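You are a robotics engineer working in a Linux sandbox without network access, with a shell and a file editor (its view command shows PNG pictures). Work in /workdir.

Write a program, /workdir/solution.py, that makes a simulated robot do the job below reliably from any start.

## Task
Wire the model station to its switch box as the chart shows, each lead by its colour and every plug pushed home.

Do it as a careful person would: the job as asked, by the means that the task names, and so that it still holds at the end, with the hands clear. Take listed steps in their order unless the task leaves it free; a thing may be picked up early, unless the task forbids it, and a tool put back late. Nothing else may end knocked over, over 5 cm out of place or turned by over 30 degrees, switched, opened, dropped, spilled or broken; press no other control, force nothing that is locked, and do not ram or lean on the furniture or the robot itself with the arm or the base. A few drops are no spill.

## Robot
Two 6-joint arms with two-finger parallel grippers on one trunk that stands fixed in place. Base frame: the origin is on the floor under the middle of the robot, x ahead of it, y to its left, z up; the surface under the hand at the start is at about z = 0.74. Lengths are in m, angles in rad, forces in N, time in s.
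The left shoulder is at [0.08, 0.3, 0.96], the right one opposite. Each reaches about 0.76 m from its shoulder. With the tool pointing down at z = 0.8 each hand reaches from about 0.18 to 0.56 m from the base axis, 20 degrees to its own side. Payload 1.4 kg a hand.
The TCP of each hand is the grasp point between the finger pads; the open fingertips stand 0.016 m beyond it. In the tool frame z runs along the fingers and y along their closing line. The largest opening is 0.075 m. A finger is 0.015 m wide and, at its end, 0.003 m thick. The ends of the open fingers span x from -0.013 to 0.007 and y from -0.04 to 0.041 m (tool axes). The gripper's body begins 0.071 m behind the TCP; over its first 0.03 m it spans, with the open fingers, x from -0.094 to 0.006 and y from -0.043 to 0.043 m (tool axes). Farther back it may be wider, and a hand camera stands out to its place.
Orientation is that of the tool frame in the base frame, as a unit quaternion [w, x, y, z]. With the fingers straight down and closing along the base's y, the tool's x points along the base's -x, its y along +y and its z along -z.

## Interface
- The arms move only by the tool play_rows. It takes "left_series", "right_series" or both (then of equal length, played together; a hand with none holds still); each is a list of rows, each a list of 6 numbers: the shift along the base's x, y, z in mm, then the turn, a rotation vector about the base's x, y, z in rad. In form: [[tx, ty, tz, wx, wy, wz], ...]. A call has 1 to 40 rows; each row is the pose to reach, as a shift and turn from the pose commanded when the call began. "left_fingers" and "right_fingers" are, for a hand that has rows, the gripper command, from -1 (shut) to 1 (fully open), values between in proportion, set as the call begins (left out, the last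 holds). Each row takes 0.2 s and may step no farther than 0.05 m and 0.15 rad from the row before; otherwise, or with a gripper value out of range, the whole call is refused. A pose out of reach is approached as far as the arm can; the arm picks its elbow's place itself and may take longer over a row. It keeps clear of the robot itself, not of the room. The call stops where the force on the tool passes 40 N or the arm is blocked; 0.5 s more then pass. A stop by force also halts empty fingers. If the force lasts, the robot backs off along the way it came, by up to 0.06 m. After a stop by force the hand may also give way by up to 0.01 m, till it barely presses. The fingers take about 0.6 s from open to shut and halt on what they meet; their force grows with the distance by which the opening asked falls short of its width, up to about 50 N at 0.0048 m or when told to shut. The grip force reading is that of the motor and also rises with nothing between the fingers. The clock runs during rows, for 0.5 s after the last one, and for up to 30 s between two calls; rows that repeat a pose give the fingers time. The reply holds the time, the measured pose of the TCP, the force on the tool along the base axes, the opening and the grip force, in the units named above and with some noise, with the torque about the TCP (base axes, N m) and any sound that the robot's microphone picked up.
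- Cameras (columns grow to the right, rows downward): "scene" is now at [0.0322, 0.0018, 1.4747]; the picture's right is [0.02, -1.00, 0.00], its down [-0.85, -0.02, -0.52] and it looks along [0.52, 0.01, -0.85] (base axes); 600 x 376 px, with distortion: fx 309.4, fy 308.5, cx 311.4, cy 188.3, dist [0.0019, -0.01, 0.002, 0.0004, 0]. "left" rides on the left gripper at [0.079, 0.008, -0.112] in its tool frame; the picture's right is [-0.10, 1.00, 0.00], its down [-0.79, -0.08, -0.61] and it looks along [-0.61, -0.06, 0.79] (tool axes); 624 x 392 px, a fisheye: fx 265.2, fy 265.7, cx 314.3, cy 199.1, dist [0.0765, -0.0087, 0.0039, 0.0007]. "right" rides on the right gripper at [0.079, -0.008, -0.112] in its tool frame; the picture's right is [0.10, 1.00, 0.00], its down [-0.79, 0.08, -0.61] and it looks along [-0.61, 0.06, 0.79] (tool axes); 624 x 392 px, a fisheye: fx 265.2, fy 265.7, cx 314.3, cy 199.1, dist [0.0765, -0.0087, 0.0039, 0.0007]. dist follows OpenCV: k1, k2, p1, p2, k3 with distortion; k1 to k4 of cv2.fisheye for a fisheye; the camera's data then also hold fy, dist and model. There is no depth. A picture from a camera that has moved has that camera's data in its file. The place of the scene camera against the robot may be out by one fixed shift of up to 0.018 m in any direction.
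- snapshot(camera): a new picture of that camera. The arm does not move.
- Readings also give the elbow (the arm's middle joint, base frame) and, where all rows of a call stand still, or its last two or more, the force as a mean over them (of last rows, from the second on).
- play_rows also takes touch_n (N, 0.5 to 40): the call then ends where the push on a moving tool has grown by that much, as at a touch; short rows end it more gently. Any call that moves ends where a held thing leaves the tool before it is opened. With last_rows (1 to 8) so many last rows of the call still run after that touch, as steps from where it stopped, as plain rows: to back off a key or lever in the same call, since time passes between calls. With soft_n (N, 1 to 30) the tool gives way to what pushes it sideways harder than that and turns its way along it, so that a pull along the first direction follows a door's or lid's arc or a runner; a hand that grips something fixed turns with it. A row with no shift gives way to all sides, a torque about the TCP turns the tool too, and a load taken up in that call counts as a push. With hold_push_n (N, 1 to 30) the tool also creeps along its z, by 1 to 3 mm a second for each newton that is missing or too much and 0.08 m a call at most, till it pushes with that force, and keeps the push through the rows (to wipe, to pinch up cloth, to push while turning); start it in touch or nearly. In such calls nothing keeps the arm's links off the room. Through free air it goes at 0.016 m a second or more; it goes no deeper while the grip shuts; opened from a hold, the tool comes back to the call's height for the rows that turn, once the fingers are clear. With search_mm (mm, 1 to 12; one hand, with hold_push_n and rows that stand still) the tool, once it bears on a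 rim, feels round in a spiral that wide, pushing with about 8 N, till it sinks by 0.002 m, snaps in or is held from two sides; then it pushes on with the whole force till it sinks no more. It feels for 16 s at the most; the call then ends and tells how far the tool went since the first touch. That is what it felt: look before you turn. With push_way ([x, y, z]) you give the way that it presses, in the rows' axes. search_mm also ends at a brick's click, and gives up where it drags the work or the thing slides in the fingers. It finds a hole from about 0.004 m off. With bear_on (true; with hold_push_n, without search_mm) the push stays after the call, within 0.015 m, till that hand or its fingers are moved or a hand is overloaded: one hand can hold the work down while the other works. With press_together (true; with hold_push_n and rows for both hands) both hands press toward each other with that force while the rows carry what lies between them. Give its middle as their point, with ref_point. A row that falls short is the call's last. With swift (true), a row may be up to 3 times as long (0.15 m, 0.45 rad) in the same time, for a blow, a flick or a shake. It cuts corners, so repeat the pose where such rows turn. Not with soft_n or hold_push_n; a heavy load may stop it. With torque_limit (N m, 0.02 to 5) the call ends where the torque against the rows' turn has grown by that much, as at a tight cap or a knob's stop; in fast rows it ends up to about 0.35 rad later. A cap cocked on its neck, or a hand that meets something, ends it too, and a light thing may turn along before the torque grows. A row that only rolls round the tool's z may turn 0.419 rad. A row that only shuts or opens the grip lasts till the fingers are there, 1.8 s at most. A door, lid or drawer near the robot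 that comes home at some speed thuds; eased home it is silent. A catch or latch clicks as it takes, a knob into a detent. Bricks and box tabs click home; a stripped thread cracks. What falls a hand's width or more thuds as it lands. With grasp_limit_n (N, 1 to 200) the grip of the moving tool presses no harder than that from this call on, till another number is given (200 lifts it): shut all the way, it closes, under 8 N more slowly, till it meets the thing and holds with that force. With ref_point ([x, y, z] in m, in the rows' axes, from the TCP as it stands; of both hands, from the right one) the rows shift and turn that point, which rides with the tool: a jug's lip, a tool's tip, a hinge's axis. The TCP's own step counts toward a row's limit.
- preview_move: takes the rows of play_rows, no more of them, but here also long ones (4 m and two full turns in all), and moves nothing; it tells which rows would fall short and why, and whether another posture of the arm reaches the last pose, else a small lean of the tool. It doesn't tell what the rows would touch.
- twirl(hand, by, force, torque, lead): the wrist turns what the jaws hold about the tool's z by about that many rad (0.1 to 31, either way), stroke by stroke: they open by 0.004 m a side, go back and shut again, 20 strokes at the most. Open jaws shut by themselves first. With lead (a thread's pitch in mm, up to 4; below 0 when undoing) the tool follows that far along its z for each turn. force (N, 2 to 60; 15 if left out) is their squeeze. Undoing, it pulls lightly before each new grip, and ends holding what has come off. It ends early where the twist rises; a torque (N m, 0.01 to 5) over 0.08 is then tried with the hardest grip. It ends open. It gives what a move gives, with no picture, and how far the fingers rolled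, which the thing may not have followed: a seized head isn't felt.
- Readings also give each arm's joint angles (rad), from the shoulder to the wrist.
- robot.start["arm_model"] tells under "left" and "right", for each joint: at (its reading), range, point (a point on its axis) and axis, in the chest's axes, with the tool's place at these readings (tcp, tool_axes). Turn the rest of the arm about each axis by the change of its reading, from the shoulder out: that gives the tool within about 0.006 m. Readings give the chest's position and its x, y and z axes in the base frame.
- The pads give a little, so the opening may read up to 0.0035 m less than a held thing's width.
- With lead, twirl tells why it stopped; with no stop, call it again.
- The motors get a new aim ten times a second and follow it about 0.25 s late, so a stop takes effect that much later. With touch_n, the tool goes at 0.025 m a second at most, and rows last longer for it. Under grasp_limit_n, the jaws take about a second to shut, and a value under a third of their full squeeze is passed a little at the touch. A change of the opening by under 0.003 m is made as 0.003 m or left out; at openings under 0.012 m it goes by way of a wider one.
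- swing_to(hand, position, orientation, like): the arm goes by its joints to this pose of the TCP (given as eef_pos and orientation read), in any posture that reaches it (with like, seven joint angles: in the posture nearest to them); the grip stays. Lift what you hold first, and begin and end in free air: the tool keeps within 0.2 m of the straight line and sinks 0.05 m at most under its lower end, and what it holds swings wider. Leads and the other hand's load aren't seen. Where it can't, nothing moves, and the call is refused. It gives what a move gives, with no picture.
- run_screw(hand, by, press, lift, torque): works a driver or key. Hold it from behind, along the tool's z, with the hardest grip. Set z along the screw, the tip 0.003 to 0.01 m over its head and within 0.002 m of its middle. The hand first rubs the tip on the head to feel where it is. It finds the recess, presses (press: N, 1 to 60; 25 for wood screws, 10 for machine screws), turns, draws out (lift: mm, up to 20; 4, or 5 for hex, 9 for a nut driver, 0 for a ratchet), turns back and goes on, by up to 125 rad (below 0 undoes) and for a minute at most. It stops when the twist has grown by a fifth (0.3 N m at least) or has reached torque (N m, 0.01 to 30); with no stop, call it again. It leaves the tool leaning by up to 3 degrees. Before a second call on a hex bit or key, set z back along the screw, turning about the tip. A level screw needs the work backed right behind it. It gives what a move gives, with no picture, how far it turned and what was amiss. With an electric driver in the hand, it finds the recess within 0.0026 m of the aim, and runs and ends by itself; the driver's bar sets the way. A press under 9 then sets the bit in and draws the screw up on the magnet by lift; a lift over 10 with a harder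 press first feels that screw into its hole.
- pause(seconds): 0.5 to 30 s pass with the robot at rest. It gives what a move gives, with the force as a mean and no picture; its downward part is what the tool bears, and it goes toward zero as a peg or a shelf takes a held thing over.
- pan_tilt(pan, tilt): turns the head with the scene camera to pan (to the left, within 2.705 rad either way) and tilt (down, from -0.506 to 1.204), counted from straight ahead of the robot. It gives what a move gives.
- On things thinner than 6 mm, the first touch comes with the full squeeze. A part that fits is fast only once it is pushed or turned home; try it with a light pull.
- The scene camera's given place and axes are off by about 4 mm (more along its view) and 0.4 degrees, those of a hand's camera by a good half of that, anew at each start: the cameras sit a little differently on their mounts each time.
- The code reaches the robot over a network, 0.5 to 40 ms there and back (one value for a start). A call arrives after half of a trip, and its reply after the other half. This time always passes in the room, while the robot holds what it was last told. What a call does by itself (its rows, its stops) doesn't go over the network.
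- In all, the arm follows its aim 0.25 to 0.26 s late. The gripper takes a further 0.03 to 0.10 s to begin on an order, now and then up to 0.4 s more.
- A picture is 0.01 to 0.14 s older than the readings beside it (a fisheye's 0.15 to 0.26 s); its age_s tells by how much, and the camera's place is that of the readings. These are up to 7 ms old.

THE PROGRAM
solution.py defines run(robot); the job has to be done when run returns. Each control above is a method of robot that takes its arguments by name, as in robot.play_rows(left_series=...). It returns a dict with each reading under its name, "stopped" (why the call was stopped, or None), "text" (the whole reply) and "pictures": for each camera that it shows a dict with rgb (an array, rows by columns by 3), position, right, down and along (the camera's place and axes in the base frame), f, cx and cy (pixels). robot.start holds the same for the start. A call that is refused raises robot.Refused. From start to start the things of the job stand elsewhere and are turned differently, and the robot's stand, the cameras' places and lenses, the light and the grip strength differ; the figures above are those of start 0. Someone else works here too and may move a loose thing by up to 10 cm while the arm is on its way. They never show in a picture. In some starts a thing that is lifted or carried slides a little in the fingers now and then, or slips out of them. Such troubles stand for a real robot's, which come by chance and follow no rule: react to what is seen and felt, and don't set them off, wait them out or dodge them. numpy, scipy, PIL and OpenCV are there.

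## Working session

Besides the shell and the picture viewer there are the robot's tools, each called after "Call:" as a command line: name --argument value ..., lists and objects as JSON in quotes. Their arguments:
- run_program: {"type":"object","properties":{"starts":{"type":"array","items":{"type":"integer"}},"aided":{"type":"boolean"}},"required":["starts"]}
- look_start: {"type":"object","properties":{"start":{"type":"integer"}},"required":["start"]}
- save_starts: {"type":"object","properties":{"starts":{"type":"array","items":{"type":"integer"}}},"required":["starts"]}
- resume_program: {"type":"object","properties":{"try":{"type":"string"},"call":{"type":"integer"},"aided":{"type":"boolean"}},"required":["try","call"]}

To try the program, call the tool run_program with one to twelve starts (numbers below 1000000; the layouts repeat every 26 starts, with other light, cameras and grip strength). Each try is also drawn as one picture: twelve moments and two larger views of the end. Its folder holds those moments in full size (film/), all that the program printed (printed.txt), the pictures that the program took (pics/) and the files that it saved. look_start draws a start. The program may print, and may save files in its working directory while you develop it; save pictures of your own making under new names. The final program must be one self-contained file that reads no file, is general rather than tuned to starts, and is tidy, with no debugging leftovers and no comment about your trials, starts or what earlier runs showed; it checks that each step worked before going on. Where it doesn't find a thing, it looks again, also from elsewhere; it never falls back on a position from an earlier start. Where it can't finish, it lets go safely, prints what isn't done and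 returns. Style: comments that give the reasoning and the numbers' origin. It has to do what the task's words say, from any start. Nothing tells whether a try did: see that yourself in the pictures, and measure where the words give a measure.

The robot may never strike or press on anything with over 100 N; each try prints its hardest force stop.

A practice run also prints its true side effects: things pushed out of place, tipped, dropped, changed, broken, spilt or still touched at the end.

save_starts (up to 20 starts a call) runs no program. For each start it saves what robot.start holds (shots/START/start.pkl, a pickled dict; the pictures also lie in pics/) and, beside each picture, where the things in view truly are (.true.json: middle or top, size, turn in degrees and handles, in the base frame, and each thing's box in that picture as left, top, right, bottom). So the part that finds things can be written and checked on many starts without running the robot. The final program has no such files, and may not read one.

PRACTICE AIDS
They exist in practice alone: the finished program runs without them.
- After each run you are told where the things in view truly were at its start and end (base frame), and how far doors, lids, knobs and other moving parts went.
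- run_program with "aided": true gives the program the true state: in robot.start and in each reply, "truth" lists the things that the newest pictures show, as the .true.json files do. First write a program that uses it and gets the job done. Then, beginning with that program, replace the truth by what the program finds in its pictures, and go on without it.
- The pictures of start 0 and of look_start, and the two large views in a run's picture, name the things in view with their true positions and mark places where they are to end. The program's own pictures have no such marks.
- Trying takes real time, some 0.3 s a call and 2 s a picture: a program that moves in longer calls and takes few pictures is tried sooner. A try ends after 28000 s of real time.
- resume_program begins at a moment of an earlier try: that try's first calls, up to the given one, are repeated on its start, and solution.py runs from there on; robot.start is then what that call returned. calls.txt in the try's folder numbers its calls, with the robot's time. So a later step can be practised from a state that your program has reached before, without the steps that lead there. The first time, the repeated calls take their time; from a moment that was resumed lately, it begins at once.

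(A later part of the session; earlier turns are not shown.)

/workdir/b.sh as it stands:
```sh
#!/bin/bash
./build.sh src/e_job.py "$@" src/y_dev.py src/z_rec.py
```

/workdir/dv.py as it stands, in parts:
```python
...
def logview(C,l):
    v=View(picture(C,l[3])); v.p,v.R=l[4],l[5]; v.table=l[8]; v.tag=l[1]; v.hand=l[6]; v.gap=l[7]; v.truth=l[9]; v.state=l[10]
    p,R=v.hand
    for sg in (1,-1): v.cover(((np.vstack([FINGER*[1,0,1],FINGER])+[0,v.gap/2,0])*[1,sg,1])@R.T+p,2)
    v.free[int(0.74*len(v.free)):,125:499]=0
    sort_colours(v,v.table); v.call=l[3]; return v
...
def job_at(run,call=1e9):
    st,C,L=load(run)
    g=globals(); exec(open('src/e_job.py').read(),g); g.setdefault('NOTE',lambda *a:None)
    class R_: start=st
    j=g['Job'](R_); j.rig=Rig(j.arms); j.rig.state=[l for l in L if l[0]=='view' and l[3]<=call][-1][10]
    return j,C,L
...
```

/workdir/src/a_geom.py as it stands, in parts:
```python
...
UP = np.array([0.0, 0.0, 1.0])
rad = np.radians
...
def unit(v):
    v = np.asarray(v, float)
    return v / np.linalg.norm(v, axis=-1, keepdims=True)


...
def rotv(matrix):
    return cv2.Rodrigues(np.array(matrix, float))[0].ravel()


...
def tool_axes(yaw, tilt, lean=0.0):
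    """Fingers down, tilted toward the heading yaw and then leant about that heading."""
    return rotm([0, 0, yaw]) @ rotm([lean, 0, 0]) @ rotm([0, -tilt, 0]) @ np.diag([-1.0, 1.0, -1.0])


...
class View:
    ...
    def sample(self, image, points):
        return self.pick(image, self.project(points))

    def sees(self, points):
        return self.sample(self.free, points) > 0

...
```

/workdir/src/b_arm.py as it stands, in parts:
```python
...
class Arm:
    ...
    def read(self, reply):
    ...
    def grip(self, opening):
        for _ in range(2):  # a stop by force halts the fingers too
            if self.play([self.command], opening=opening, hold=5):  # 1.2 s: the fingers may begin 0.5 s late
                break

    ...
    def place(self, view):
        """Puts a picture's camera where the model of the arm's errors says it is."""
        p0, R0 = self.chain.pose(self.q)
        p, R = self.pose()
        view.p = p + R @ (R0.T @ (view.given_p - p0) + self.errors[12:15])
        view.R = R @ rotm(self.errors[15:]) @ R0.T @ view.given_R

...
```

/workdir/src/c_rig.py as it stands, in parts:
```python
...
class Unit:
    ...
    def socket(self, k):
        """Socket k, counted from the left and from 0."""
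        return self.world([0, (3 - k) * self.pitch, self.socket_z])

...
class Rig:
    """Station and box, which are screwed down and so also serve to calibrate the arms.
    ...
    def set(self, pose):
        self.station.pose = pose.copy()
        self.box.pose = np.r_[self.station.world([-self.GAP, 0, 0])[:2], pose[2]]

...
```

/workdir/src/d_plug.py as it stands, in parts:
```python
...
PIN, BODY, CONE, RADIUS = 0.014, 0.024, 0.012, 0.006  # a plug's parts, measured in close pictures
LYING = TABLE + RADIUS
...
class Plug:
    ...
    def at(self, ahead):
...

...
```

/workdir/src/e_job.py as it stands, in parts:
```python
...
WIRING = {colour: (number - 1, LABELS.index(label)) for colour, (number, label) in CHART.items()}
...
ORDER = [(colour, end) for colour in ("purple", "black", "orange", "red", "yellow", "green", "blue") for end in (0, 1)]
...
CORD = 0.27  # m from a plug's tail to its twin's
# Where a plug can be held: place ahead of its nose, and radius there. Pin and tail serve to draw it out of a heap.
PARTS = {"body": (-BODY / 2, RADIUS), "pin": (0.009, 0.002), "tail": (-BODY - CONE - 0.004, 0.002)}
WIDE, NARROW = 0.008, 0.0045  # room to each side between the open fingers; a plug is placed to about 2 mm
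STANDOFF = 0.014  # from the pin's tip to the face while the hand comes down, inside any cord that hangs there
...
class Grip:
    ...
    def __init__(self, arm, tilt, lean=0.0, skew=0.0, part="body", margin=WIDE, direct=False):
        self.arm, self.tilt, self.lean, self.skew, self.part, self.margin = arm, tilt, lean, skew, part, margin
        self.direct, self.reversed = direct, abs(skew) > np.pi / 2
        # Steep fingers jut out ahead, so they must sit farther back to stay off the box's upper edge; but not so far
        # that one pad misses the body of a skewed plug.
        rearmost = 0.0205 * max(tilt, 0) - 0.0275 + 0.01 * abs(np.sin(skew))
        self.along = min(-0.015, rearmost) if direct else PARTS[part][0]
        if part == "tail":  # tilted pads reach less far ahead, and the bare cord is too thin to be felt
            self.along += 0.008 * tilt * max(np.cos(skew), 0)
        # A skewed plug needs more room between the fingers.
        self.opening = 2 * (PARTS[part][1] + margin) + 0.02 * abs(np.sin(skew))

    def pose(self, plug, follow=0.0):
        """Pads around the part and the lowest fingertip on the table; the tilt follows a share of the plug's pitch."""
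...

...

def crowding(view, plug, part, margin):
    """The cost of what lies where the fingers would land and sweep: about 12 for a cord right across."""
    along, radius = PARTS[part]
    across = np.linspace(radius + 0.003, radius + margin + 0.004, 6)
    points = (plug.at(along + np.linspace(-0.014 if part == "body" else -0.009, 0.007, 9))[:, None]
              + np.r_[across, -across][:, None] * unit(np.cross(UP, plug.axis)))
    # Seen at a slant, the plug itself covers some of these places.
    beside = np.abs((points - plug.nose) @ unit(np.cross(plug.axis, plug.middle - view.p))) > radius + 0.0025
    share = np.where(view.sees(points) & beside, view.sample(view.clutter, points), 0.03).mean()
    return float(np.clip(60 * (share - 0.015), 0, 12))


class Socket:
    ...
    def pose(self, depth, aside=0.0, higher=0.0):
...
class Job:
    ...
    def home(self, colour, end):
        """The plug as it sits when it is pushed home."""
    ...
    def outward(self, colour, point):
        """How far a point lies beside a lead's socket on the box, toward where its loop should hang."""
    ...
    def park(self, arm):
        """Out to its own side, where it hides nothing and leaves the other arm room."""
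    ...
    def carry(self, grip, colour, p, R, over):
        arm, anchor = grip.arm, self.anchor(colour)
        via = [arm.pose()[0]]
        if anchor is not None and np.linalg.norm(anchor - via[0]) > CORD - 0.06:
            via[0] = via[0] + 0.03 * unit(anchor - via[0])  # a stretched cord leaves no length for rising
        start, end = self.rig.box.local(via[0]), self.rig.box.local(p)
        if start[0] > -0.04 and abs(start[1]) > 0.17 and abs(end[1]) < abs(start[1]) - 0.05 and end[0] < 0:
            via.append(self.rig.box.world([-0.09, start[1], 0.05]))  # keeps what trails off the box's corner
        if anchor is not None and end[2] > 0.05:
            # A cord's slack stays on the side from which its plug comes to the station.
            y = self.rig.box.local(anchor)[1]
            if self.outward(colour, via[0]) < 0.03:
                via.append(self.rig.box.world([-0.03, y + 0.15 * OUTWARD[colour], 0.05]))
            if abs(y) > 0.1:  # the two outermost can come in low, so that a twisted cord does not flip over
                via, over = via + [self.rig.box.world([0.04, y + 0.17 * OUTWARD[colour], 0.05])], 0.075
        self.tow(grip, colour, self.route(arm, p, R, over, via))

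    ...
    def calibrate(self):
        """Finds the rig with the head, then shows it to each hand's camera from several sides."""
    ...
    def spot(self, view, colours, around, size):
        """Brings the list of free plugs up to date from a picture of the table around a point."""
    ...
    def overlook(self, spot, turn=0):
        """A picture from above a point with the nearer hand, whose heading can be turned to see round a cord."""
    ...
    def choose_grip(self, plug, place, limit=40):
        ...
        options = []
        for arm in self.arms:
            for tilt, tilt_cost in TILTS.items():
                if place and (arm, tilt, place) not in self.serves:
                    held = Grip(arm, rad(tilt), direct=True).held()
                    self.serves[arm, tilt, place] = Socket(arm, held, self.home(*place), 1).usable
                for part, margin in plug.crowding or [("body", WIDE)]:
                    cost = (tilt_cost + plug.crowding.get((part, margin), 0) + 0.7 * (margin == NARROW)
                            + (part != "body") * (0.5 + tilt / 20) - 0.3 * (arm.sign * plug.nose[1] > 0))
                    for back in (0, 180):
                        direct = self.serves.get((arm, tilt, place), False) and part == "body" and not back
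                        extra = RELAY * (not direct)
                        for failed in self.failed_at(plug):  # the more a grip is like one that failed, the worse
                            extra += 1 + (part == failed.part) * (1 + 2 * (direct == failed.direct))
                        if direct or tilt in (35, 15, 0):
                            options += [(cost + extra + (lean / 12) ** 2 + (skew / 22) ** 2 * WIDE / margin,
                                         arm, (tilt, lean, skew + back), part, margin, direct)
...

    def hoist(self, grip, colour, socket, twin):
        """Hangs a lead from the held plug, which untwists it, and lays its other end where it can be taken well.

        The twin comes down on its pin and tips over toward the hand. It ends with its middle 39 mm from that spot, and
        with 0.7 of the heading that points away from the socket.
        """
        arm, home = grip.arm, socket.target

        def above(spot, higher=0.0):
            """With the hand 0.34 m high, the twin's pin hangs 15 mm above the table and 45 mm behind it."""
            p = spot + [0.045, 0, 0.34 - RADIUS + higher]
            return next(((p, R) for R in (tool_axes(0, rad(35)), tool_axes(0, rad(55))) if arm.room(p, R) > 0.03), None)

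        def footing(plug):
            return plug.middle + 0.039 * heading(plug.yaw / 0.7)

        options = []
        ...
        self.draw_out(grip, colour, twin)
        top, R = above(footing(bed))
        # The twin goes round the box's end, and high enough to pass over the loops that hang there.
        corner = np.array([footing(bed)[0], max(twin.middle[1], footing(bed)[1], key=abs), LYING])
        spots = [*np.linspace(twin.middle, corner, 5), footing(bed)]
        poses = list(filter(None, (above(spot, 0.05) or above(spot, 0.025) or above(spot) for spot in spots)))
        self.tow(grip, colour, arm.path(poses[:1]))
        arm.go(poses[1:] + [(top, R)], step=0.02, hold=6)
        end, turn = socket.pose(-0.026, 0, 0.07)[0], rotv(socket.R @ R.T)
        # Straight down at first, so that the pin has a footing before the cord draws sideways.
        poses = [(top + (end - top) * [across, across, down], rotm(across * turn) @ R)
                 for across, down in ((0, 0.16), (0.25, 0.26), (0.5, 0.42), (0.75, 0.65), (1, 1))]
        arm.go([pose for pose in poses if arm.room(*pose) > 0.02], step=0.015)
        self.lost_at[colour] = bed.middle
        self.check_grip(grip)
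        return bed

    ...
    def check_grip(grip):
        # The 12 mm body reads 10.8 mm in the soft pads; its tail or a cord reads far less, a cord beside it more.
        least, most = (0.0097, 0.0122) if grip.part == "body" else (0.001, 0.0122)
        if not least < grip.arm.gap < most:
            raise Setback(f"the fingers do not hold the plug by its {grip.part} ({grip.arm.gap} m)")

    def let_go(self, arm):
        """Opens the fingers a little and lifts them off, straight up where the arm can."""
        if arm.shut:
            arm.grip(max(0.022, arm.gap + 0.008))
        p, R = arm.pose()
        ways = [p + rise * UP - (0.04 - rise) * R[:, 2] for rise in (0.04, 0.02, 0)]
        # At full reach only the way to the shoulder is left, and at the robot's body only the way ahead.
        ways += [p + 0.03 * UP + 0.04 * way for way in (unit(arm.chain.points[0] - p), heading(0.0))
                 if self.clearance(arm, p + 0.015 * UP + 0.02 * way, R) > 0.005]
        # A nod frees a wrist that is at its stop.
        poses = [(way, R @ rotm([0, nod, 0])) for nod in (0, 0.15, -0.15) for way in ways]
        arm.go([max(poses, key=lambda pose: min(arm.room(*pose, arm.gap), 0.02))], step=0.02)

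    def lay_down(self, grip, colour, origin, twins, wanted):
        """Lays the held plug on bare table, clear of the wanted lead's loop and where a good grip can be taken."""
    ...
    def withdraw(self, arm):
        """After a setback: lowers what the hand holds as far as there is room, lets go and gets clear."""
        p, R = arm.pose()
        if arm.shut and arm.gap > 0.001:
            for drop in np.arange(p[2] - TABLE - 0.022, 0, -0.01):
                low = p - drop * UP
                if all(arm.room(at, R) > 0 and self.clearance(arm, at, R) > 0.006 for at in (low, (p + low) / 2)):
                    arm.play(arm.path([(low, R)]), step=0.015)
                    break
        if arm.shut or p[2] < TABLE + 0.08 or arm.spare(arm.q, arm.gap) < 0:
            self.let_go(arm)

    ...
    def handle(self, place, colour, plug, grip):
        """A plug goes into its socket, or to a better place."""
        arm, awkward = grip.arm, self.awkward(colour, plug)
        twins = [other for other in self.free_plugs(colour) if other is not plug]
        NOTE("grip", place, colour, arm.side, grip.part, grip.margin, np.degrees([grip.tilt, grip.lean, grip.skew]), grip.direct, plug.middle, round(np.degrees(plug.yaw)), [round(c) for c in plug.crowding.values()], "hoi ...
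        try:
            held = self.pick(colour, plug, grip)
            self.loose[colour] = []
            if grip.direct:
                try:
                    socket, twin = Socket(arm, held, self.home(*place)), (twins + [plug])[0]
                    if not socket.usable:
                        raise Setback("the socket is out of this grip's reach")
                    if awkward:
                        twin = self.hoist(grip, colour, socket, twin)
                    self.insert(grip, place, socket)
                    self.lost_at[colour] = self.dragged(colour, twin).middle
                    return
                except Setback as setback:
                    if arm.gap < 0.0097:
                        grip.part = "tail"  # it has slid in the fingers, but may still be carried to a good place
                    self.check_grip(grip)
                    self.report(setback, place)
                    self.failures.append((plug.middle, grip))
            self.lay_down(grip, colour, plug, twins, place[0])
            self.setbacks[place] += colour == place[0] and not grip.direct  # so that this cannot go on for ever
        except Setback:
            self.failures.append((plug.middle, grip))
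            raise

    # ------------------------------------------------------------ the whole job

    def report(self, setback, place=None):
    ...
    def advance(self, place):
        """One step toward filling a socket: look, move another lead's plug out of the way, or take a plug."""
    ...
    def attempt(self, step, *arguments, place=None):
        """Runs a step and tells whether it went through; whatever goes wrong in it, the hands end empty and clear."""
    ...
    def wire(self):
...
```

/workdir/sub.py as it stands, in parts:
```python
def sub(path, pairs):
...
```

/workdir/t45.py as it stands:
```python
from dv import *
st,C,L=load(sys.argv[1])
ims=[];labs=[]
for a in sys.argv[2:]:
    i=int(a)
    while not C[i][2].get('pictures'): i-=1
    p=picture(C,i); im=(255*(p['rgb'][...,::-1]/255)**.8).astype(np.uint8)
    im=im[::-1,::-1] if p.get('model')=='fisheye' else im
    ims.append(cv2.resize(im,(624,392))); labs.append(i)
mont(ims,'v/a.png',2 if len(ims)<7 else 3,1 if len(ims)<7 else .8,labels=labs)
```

View /workdir/v/a.png

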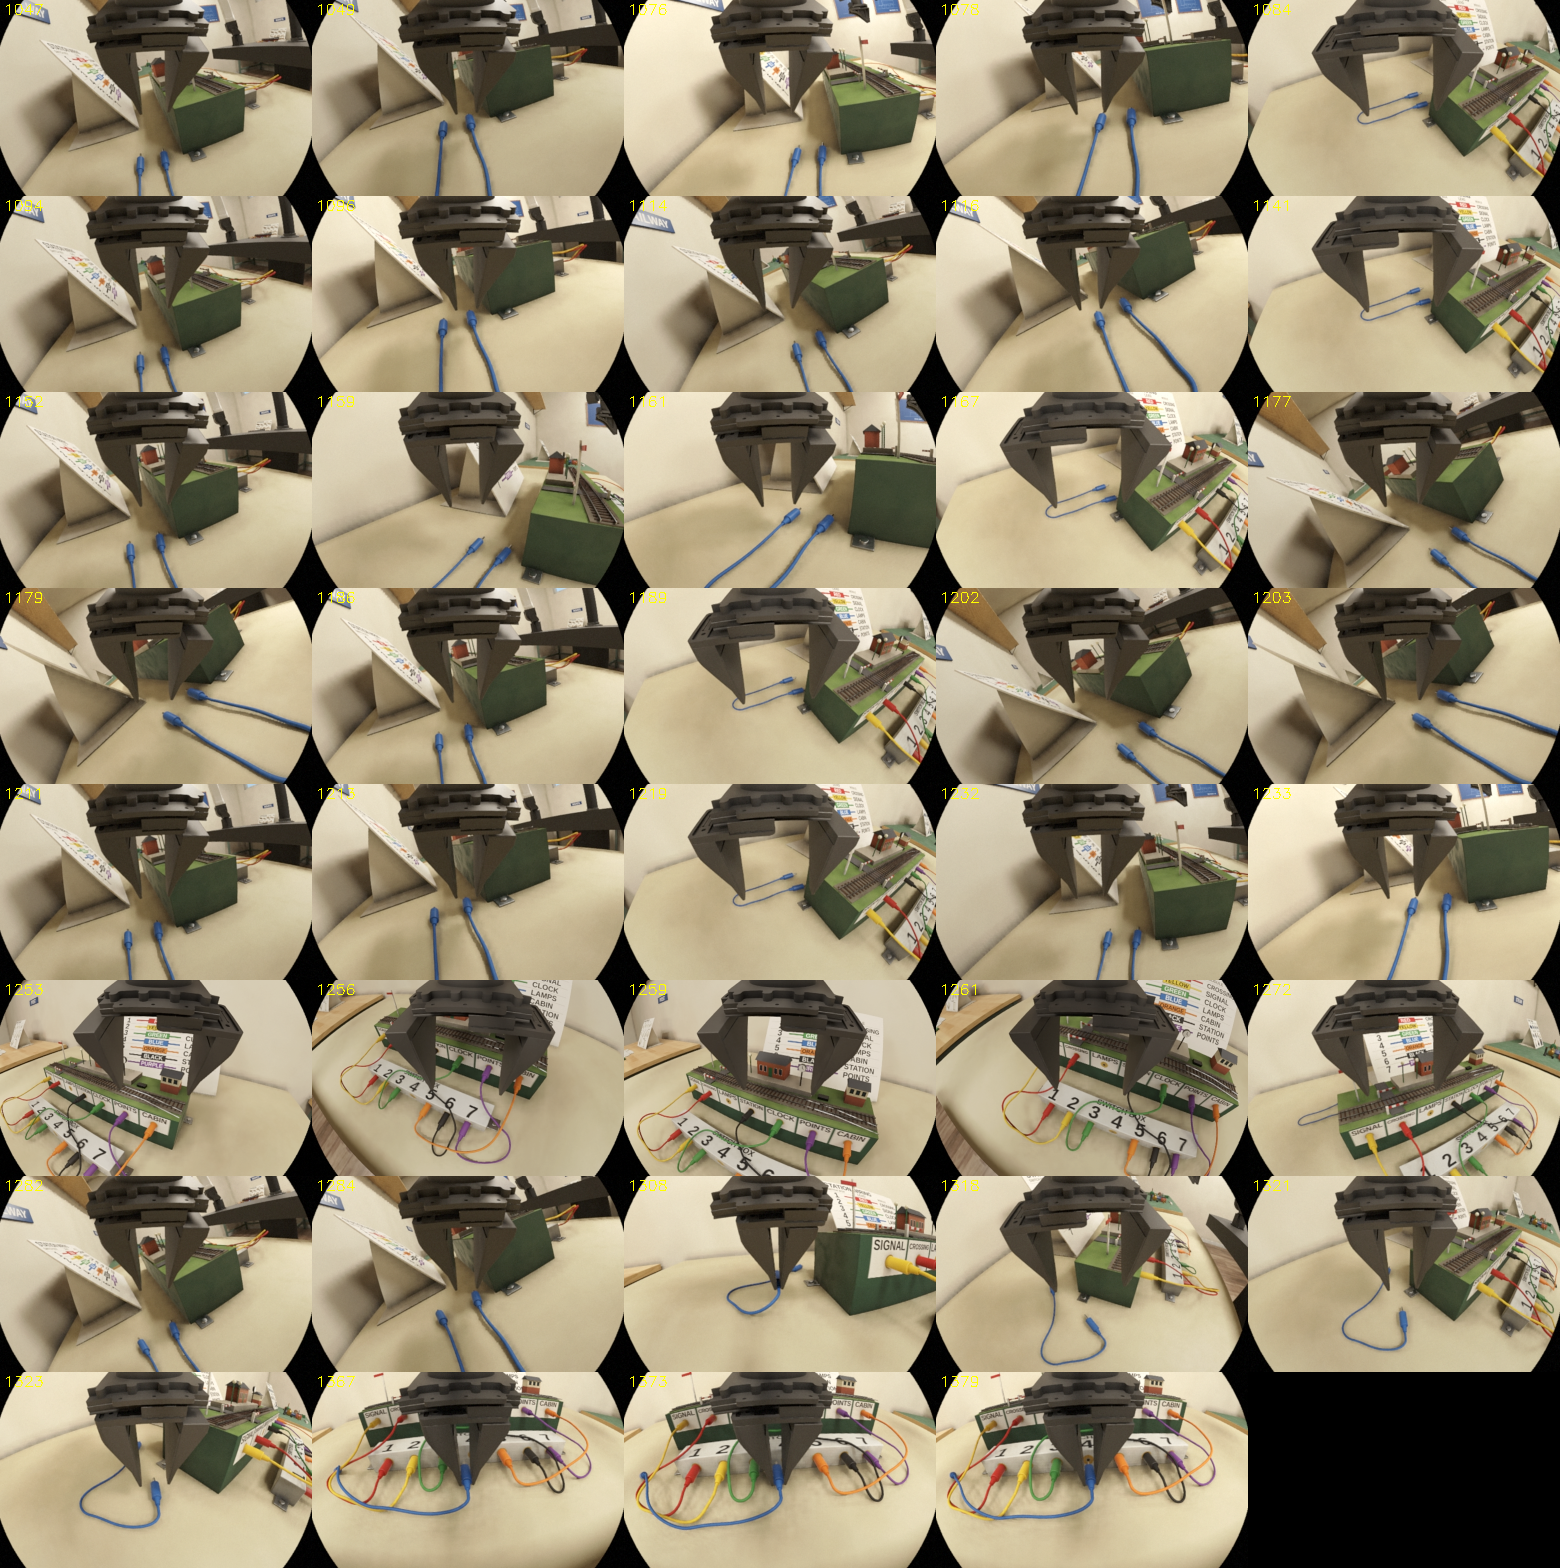

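```bash
cd /workdir; cat > e10.py <<'E'
from sub import *
J='src/e_job.py'
sub(J,[
("""# Where a plug can be held: place ahead of its nose, and radius there. Pin and tail serve to draw it out of a heap.
PARTS = {"body": (-BODY / 2, RADIUS), "pin": (0.009, 0.002), "tail": (-BODY - CONE - 0.004, 0.002)}
""","""# Where a plug can be held: place ahead of its nose, radius there, and cost. All but the body serve only to draw it
# out of a heap or a corner.
PARTS = {"body": (-BODY / 2, RADIUS, 0), "pin": (0.009, 0.002, 0.5), "tail": (-BODY - CONE - 0.004, 0.002, 0.5),
         "cord": (-BODY - CONE - 0.035, 0.002, 1.3)}
"""),
("""        if part == "tail":  # tilted pads reach less far ahead, and the bare cord is too thin to be felt
""","""        if part == "tail":  # tilted pads reach less far ahead, and should still catch the cone
"""),
("""def crowding(view, plug, part, margin):""","""def crowding(view, colour, plug, part, margin):"""),
("""    along, radius = PARTS[part]
    across = np.linspace(radius + 0.003, radius + margin + 0.004, 6)
    points = (plug.at(along + np.linspace(-0.014 if part == "body" else -0.009, 0.007, 9))[:, None]
              + np.r_[across, -across][:, None] * unit(np.cross(UP, plug.axis)))
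""","""    (along, radius, _), side = PARTS[part], unit(np.cross(UP, plug.axis))
    line = plug.at(along + np.linspace(-0.014 if part == "body" else -0.009, 0.007, 9))[:, None]
    between = view.sample(view.maps[colour], line + np.linspace(-margin, margin, 11)[:, None] * side)
    if part == "cord" and between.max(1).mean() < 0.5:  # it has curved away
        return 40.0
    across = np.linspace(radius + 0.003, radius + margin + 0.004, 6)
    points = line + np.r_[across, -across][:, None] * side
"""),
("""crowding(view, plug, part, margin)
""","""crowding(view, colour, plug, part, margin)
"""),
("""+ (part != "body") * (0.5 + tilt / 20) - 0.3""","""+ PARTS[part][2] + (part != "body") * tilt / 20 - 0.3"""),
("""        # The 12 mm body reads 10.8 mm in the soft pads; its tail or a cord reads far less, a cord beside it more.
        least, most = (0.0097, 0.0122) if grip.part == "body" else (0.001, 0.0122)
        if not least < grip.arm.gap < most:
""","""        # In the soft pads the 12 mm body reads 10.8 mm, and more with a cord beside it. The bare cord reads nothing,
        # so only the next look tells whether it came along.
        if not {"body": 0.0097, "pin": 0.001}.get(grip.part, -1) < grip.arm.gap < 0.0122:
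"""),
("""        if arm.shut and arm.gap > 0.001:
""","""        if arm.shut:
"""),
("""                        grip.part = "tail"  # it has slid""","""                        grip.part = "pin"  # it has slid"""),
("""    def hoist(self, grip, colour, socket, twin):""","""    def hoist(self, grip, colour, twin, end, end_axes):"""),
("""        The twin comes down on its pin and tips over toward the hand. It ends with its middle 39 mm from that spot, and
        with 0.7 of the heading that points away from the socket.
""","""        The hand then sinks to the pose end, before the box. The twin comes down on its pin and tips over toward it.
        It ends with its middle 39 mm from that spot, and with 0.7 of the heading that points away from the socket.
"""),
("""        arm, home = grip.arm, socket.target

""","""        arm, home = grip.arm, self.home(colour, 0)

"""),
("""            p = spot + [0.045, 0,""","""            p = spot + [-0.045 if grip.reversed else 0.045, 0,"""),
("""        end, turn = socket.pose(-0.026, 0, 0.07)[0], rotv(socket.R @ R.T)
""","""        turn = rotv(end_axes @ R.T)
"""),
("""twin = self.hoist(grip, colour, socket, twin)""","""twin = self.hoist(grip, colour, twin, *socket.pose(-0.026, 0, 0.07))"""),
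("""                    self.failures.append((plug.middle, grip))
            self.lay_down(grip, colour, plug, twins, place[0])
""","""                    self.failures.append((plug.middle, grip))
            elif arm.gap < 0.001:  # should the plug stay where it is, another grip will be tried
                self.failures.append((plug.middle, grip))
            elif self.setbacks[colour, 0] and any(np.linalg.norm(twin.middle - plug.middle) < 0.025 for twin in twins):
                # Plugs that have stayed together when one was moved are on a twisted cord.
                end = self.home(colour, 0).at(-0.06) + 0.07 * UP
                twins = [self.hoist(grip, colour, twins[0], end, tool_axes(0, grip.tilt))]
            self.lay_down(grip, colour, plug, twins, place[0])
"""),
("""            if self.outward(colour, via[0]) < 0.03:
""","""            if self.outward(colour, via[0]) < (0.15 if start[0] < -0.05 else 0.03):
"""),
])
E
python e10.py; cat > rs.sh <<'E'
#!/bin/bash
# rs.sh N M [extra py]: dev build for resume_program; first N places of ORDER count as seated, stops when first M are seated
cat > src/w_resume.py <<P


def _resumed(self):
    self.seated, self.snapped = set(ORDER[:$1]), set(ORDER[:$1])
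    del ORDER[$2:]
    _track = Rig.track
    Rig.track = lambda s, a, v, reaches=(0.007, 0.003), least=7, learn=True: _track(s, a, v, reaches, min(least, max(17 - $1, 8)), learn)
    self.calibrate()
    $3
    self.attempt(self.search)
    self.wire()
    self.overlook(self.home(ORDER[-1][0], 0).middle)
    for arm in self.arms: self.park(arm)
Job.run = _resumed
P
./b.sh src/w_resume.py; python lint.py | grep -v unused
E
chmod +x rs.sh; ./rs.sh 3 4; awk '$2>450 && $2<464' runs/024_start176/calls.txt; awk '$2>370 && $2<381' runs/024_start159/calls.txt
```

```text
never used: []
337 451.3 s play_rows
338 453.3 s play_rows
339 456.4 s play_rows
340 458.8 s play_rows
341 460.3 s play_rows
342 462.9 s play_rows
343 462.9 s snapshot
248 372.5 s play_rows
249 372.5 s snapshot
250 377.0 s play_rows
251 380.4 s play_rows
252 380.4 s snapshot
```

```bash
cd /workdir; python - <<'E'
s=open('rs.sh').read()
s=s.replace("    del ORDER[$2:]\n","""    advance = self.advance
    def limited(place):
        if ORDER.index(place) >= $2: raise StopIteration
        advance(place)
    self.advance = limited
""").replace("    self.wire()\n","    try: self.wire()\n    except StopIteration: pass\n").replace("ORDER[-1][0]","ORDER[$2 - 1][0]")
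open('rs.sh','w').write(s)
E
./rs.sh 3 4
```

```text
never used: []
```

Call:
resume_program --try "024_start176" --call 343

```text
start 176: the program ran to its end; ended at 851 s after 269 calls; force stops 0; side effects: none; picture: runs/026_start176/film.png
truly, at the start (base frame, m): red lead middle [0.371, 0.228, 0.743]; red plug middle [0.335, 0.156, 0.746], turned 137.0 degrees; red plug middle [0.368, 0.134, 0.746], turned 22.0 degrees; yellow lead middle [0.41, 0.372, 0.743]; yellow plug middle [0.393, 0.277, 0.746], turned 6.0 degrees; yellow plug middle [0.432, 0.286, 0.746], turned 179.0 degrees; green lead middle [0.464, 0.374, 0.745]; green plug middle [0.476, 0.285, 0.746], turned -163.0 degrees; green plug middle [0.514, 0.295, 0.746], turned -161.0 degrees; blue lead middle [0.682, 0.359, 0.743]; blue plug middle [0.643, 0.275, 0.746], turned -9.0 degrees; blue plug middle [0.681, 0.266, 0.746], turned 15.0 degrees; orange lead middle [0.291, -0.411, 0.743]; orange plug middle [0.292, -0.319, 0.746], turned -5.0 degrees; orange plug middle [0.331, -0.328, 0.746], turned -4.0 degrees; black lead middle [0.36, -0.306, 0.743]
truly, at the end (base frame, m): red lead middle [0.371, 0.228, 0.743]; red plug middle [0.335, 0.156, 0.746], turned 137.0 degrees; red plug middle [0.368, 0.134, 0.746], turned 22.0 degrees; yellow lead middle [0.41, 0.372, 0.743]; yellow plug middle [0.393, 0.277, 0.746], turned 6.0 degrees; yellow plug middle [0.432, 0.286, 0.746], turned 179.0 degrees; green lead middle [0.464, 0.374, 0.745]; green plug middle [0.476, 0.285, 0.746], turned -163.0 degrees; green plug middle [0.514, 0.295, 0.746], turned -161.0 degrees; blue lead middle [0.682, 0.359, 0.743]; blue plug middle [0.643, 0.275, 0.746], turned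 -9.0 degrees; blue plug middle [0.681, 0.266, 0.746], turned 15.0 degrees; orange lead middle [0.291, -0.411, 0.743]; orange plug middle [0.292, -0.319, 0.746], turned 41.0 degrees; orange plug middle [0.331, -0.328, 0.746], turned -12.0 degrees; black lead middle [0.4, -0.08, 0.787]
```

```bash
cd /workdir; grep -E "^[0-9]+ (grip|bed|plug|held|touch|nose|poke|eased)|^!" runs/026_start176/dev.txt | cut -c1-150; python t45.py 026_start176 $(grep -E "^[0-9]+ (nose)" runs/026_start176/dev.txt | cut -d' ' -f1) 268
```

```text
79 grip (black 1) black right body 0.008 [35.0 0.0 0.0] True [0.2969 -0.2544 0.7460] -65 (0 0 0 0 0 0 40 40) 
83 plug [0.2978 -0.2589 0.7442] [-65.8 4.7] -2.731 0.7545 
92 held [-0.0086 -0.0000 0.0224] [-0.8149 -0.0000 0.5796] 0.0109
112 touch [4.3 -13.6 1.6] [-6.4 -0.1 0.2]
113 nose [-0.0086 -0.0000 0.0224] [-0.0091 0.0001 0.0160] -9 True 
125 poke [-0.0000 -0.0000] [-2.1 -0.3 -0.5] [1.4 -0.1 -0.3] [1.4 -0.1 -0.3] 0.8047 [-5.4 -0.4 1.0]
135 poke [-0.0000 1.0000] [-0.3566 -0.1137 0.6620] [1.2 -1.0 0.7] [1.2 -1.0 0.7] 0.8047 [-6.9 -0.5 1.0]
145 poke [0.5 -2.0] [-0.5 0.6 -1.8] [1.4 -0.7 -2.0] [1.4 -0.7 -2.0] 0.8047 [-5.0 0.2 1.6]
155 poke [0.5 2.0] [0.2 -1.1 1.5] [1.4 -0.7 1.2] [1.4 -0.7 1.2] 0.8047 [-6.3 -0.1 0.0]
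165 poke [1.5 1.0] [-2.0 1.9 0.5] [1.6 1.2 -0.3] [1.6 1.2 -0.3] 0.8047 [-4.8 -1.3 2.3]
175 poke [0.5 2.5] [-2.0 -0.5 2.3] [1.5 -0.7 1.3] [1.5 -0.7 1.3] 0.8047 [-7.2 -1.1 1.0]
185 poke [-1.5 -2.0] [-0.2 -2.0 -2.3] [1.4 -2.0 -2.0] [1.4 -2.0 -2.0] 0.8047 [-6.1 -1.9 1.7]
195 poke [-0.0 -3.5] [-1.1 -0.1 -3.7] [1.2 0.0 -3.9] [1.2 0.0 -3.9] 0.8047 [-5.5 -0.4 1.3]
205 poke [1.0 3.0] [-0.8 0.6 1.5] [1.3 0.2 2.5] [1.3 0.2 2.5] 0.8047 [-5.8 -0.6 -0.1]
215 poke [-2.0 -0.5] [-0.9 -2.4 -0.4] [1.3 -3.3 -1.5] [1.3 -3.3 -1.5] 0.8047 [-6.3 -1.0 0.2]
225 poke [0.5 4.0] [-1.5 0.3 3.2] [1.4 -0.3 4.1] [1.4 -0.3 4.1] 0.8047 [-5.4 0.7 1.4]
235 poke [2.0 -1.5] [0.2 1.8 -1.1] [1.2 1.1 -0.9] [1.2 1.1 -0.9] 0.8047 [-9.4 -2.1 1.5]
246 poke [-0.0 5.5] [-1.0 -0.3 3.9] [7.4 -2.3 6.3] [11.6 -2.9 6.0] 0.8047 [-8.8 -1.5 -0.8]
249 eased [14.6 -1.8 6.4] 0.0109 : snap 1.4
264 eased [14.1 -0.1 -1.0] 0.0109  5.2
```

View /workdir/v/a.png

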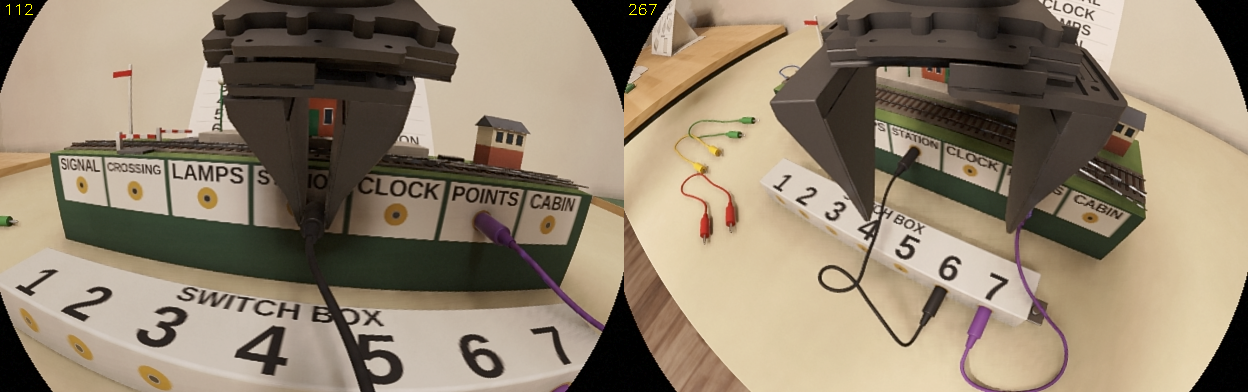

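```bash
cd /workdir; python - <<'E'
from sub import *
sub('src/e_job.py',[("< (0.15 if start[0] < -0.05 else 0.03):","< 0.03:")])
E
cat > t113.py <<'E'
from dv import *
import collections
NOTE=lambda *a:None
res=collections.defaultdict(list)
for run,call in (('026_start176',79),('022_start129',54),('023_start131',54),('022_start123',54),('023_start145',54)):
    j,C,L=job_at(run,call)
    for l in L:
        if l[0]=='view' and l[3]<=call and l[7]>.06:
            v=logview(C,l); d=v.hand[1]@np.array([-np.sin(rad(15)),0,np.cos(rad(15))]); c=v.p+d*(LYING-v.p[2])/d[2]
            j.loose={k:[] for k in WIRING}; j.spot(v,list(WIRING),c,0.5)
            for k in WIRING:
                for p in j.loose[k]:
                    if p.score>.7 and p.seen==0:
                        line=p.at(PARTS['cord'][0]+np.linspace(-.009,.007,9))[:,None]-0.004*UP; P=line+np.linspace(-.008,.008,17)[:,None]*unit(np.cross(UP,p.axis))
                        res[k].append('%.1f'%v.sample(v.maps[k],P).max(1).mean() if v.sees(P).all() else 'x')
for k in res: print(k,' '.join(sorted(res[k])))
E
python t113.py
```

```text
orange 0.0 0.0 0.0 0.1 0.2 1.0 1.0 1.0 1.0 1.0 1.0 1.0 1.0 1.0 1.0 1.0 1.0 1.0 1.0 1.0 1.0 x x x x x x
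red 0.0 0.2 0.3 0.3 0.3 0.4 0.4 0.4 0.7 1.0 1.0 1.0 1.0 1.0 1.0 1.0 1.0 x x x x x
yellow 0.7 1.0 1.0 1.0 1.0 1.0 1.0 1.0 1.0 1.0 1.0 1.0 1.0 x x x x x x
green 1.0 1.0 1.0 1.0 1.0 1.0 1.0 1.0 1.0 1.0 1.0 1.0 1.0 x x x
purple 0.9 1.0 1.0 1.0 1.0 1.0 1.0 1.0 1.0 x
black 0.0 0.0 0.0 0.0 0.1 0.1 0.3 0.4 x x x x x
blue 1.0 1.0 1.0 x x x
```

```bash
cd /workdir; python - <<'E'
from sub import *
sub('src/e_job.py',[("""    between = view.sample(view.maps[colour], line + np.linspace(-margin, margin, 11)[:, None] * side)
    if part == "cord" and between.max(1).mean() < 0.5:  # it has curved away
        return 40.0
""","""    if part == "cord":
        line = line - (RADIUS - radius) * UP
        between = line + np.linspace(-margin, margin, 17)[:, None] * side
        if view.sample(view.maps[colour], between).max(1).mean() < 0.8:
            return np.inf  # the cord has curved away, or does not show
""")])
sub('src/e_job.py',[("[round(c) for c in plug.crowding.values()]","[round(min(c, 99)) for c in plug.crowding.values()]")])
E
./rs.sh 2 4
```

```text
never used: []
```

Call:
resume_program --try "024_start159" --call 252

```text
start 159: the program ran to its end; ended at 709 s after 221 calls; force stops 0; side effects: none; picture: runs/027_start159/film.png
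truly, at the start (base frame, m): red lead middle [0.272, 0.216, 0.743]; red plug middle [0.29, 0.125, 0.746], turned -162.0 degrees; red plug middle [0.326, 0.141, 0.746], turned 30.0 degrees; yellow lead middle [0.309, 0.374, 0.743]; yellow plug middle [0.331, 0.284, 0.746], turned 30.0 degrees; yellow plug middle [0.367, 0.301, 0.746], turned -173.0 degrees; green lead middle [0.423, 0.266, 0.743]; green plug middle [0.414, 0.175, 0.746], turned 180.0 degrees; green plug middle [0.453, 0.179, 0.746], turned -180.0 degrees; blue lead middle [0.567, 0.356, 0.743]; blue plug middle [0.574, 0.264, 0.746], turned 20.0 degrees; blue plug middle [0.612, 0.275, 0.746], turned 45.0 degrees; orange lead middle [0.295, -0.363, 0.743]; orange plug middle [0.271, -0.275, 0.746], turned 4.0 degrees; orange plug middle [0.311, -0.272, 0.746], turned 2.0 degrees; black lead middle [0.333, -0.365, 0.743]
truly, at the end (base frame, m): red lead middle [0.272, 0.216, 0.743]; red plug middle [0.29, 0.125, 0.746], turned -162.0 degrees; red plug middle [0.326, 0.141, 0.746], turned 30.0 degrees; yellow lead middle [0.309, 0.374, 0.743]; yellow plug middle [0.331, 0.284, 0.746], turned 30.0 degrees; yellow plug middle [0.367, 0.301, 0.746], turned -173.0 degrees; green lead middle [0.423, 0.266, 0.743]; green plug middle [0.414, 0.175, 0.746], turned 180.0 degrees; green plug middle [0.453, 0.179, 0.746], turned -180.0 degrees; blue lead middle [0.567, 0.356, 0.743]; blue plug middle [0.574, 0.264, 0.746], turned 20.0 degrees; blue plug middle [0.612, 0.275, 0.746], turned 45.0 degrees; orange lead middle [0.382, -0.198, 0.773]; orange plug middle [0.399, -0.283, 0.748], turned -135.0 degrees; orange plug middle [0.38, -0.279, 0.749], turned -155.0 degrees; black lead middle [0.375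, -0.122, 0.776]
```

```bash
cd /workdir; grep -E "^[0-9]+ (grip|bed|held|eased)|^!" runs/027_start159/dev.txt | cut -c1-150; python t45.py 027_start159 $(grep -E "^[0-9]+ (grip|nose)" runs/027_start159/dev.txt | cut -d' ' -f1) 220
```

```text
75 grip (black 0) black right pin 0.008 [0.0000 0.0000 0.0000] False [0.3730 -0.3106 0.7460] 63 (12 11 0 0 12 12 99 99) 
88 held [0.0104 0.0000 0.0105] [-1.0000 -0.0000 -0.0020] 0.0018
88 bed (black 0) ([0.3966 -0.2778 0.7460] -30) 1.129
109 grip (black 0) black right body 0.008 [31.0 0.0 0.0] True [0.3950 -0.2859 0.7460] 16 (0 0 0 0 0 0 99 99) hoist
122 held [-0.0134 0.0000 0.0204] [-0.8593 0.0000 0.5115] 0.0108
122 bed (black 1) ([0.3966 -0.3202 0.7460] -42.89) 0.02681
163 eased [13.4 1.6 0.0] 0.0108 : snap 6.3
167 grip (black 1) black right body 0.008 [35.0 0.0 0.0] True [0.3984 -0.3239 0.7460] -26 (12 12 12 12 11 12 99 99) 
180 held [-0.0102 0.0000 0.0208] [-0.8158 0.0000 0.5784] 0.0108
216 eased [14.1 0.1 0.2] 0.0108 : snap 4.1
```

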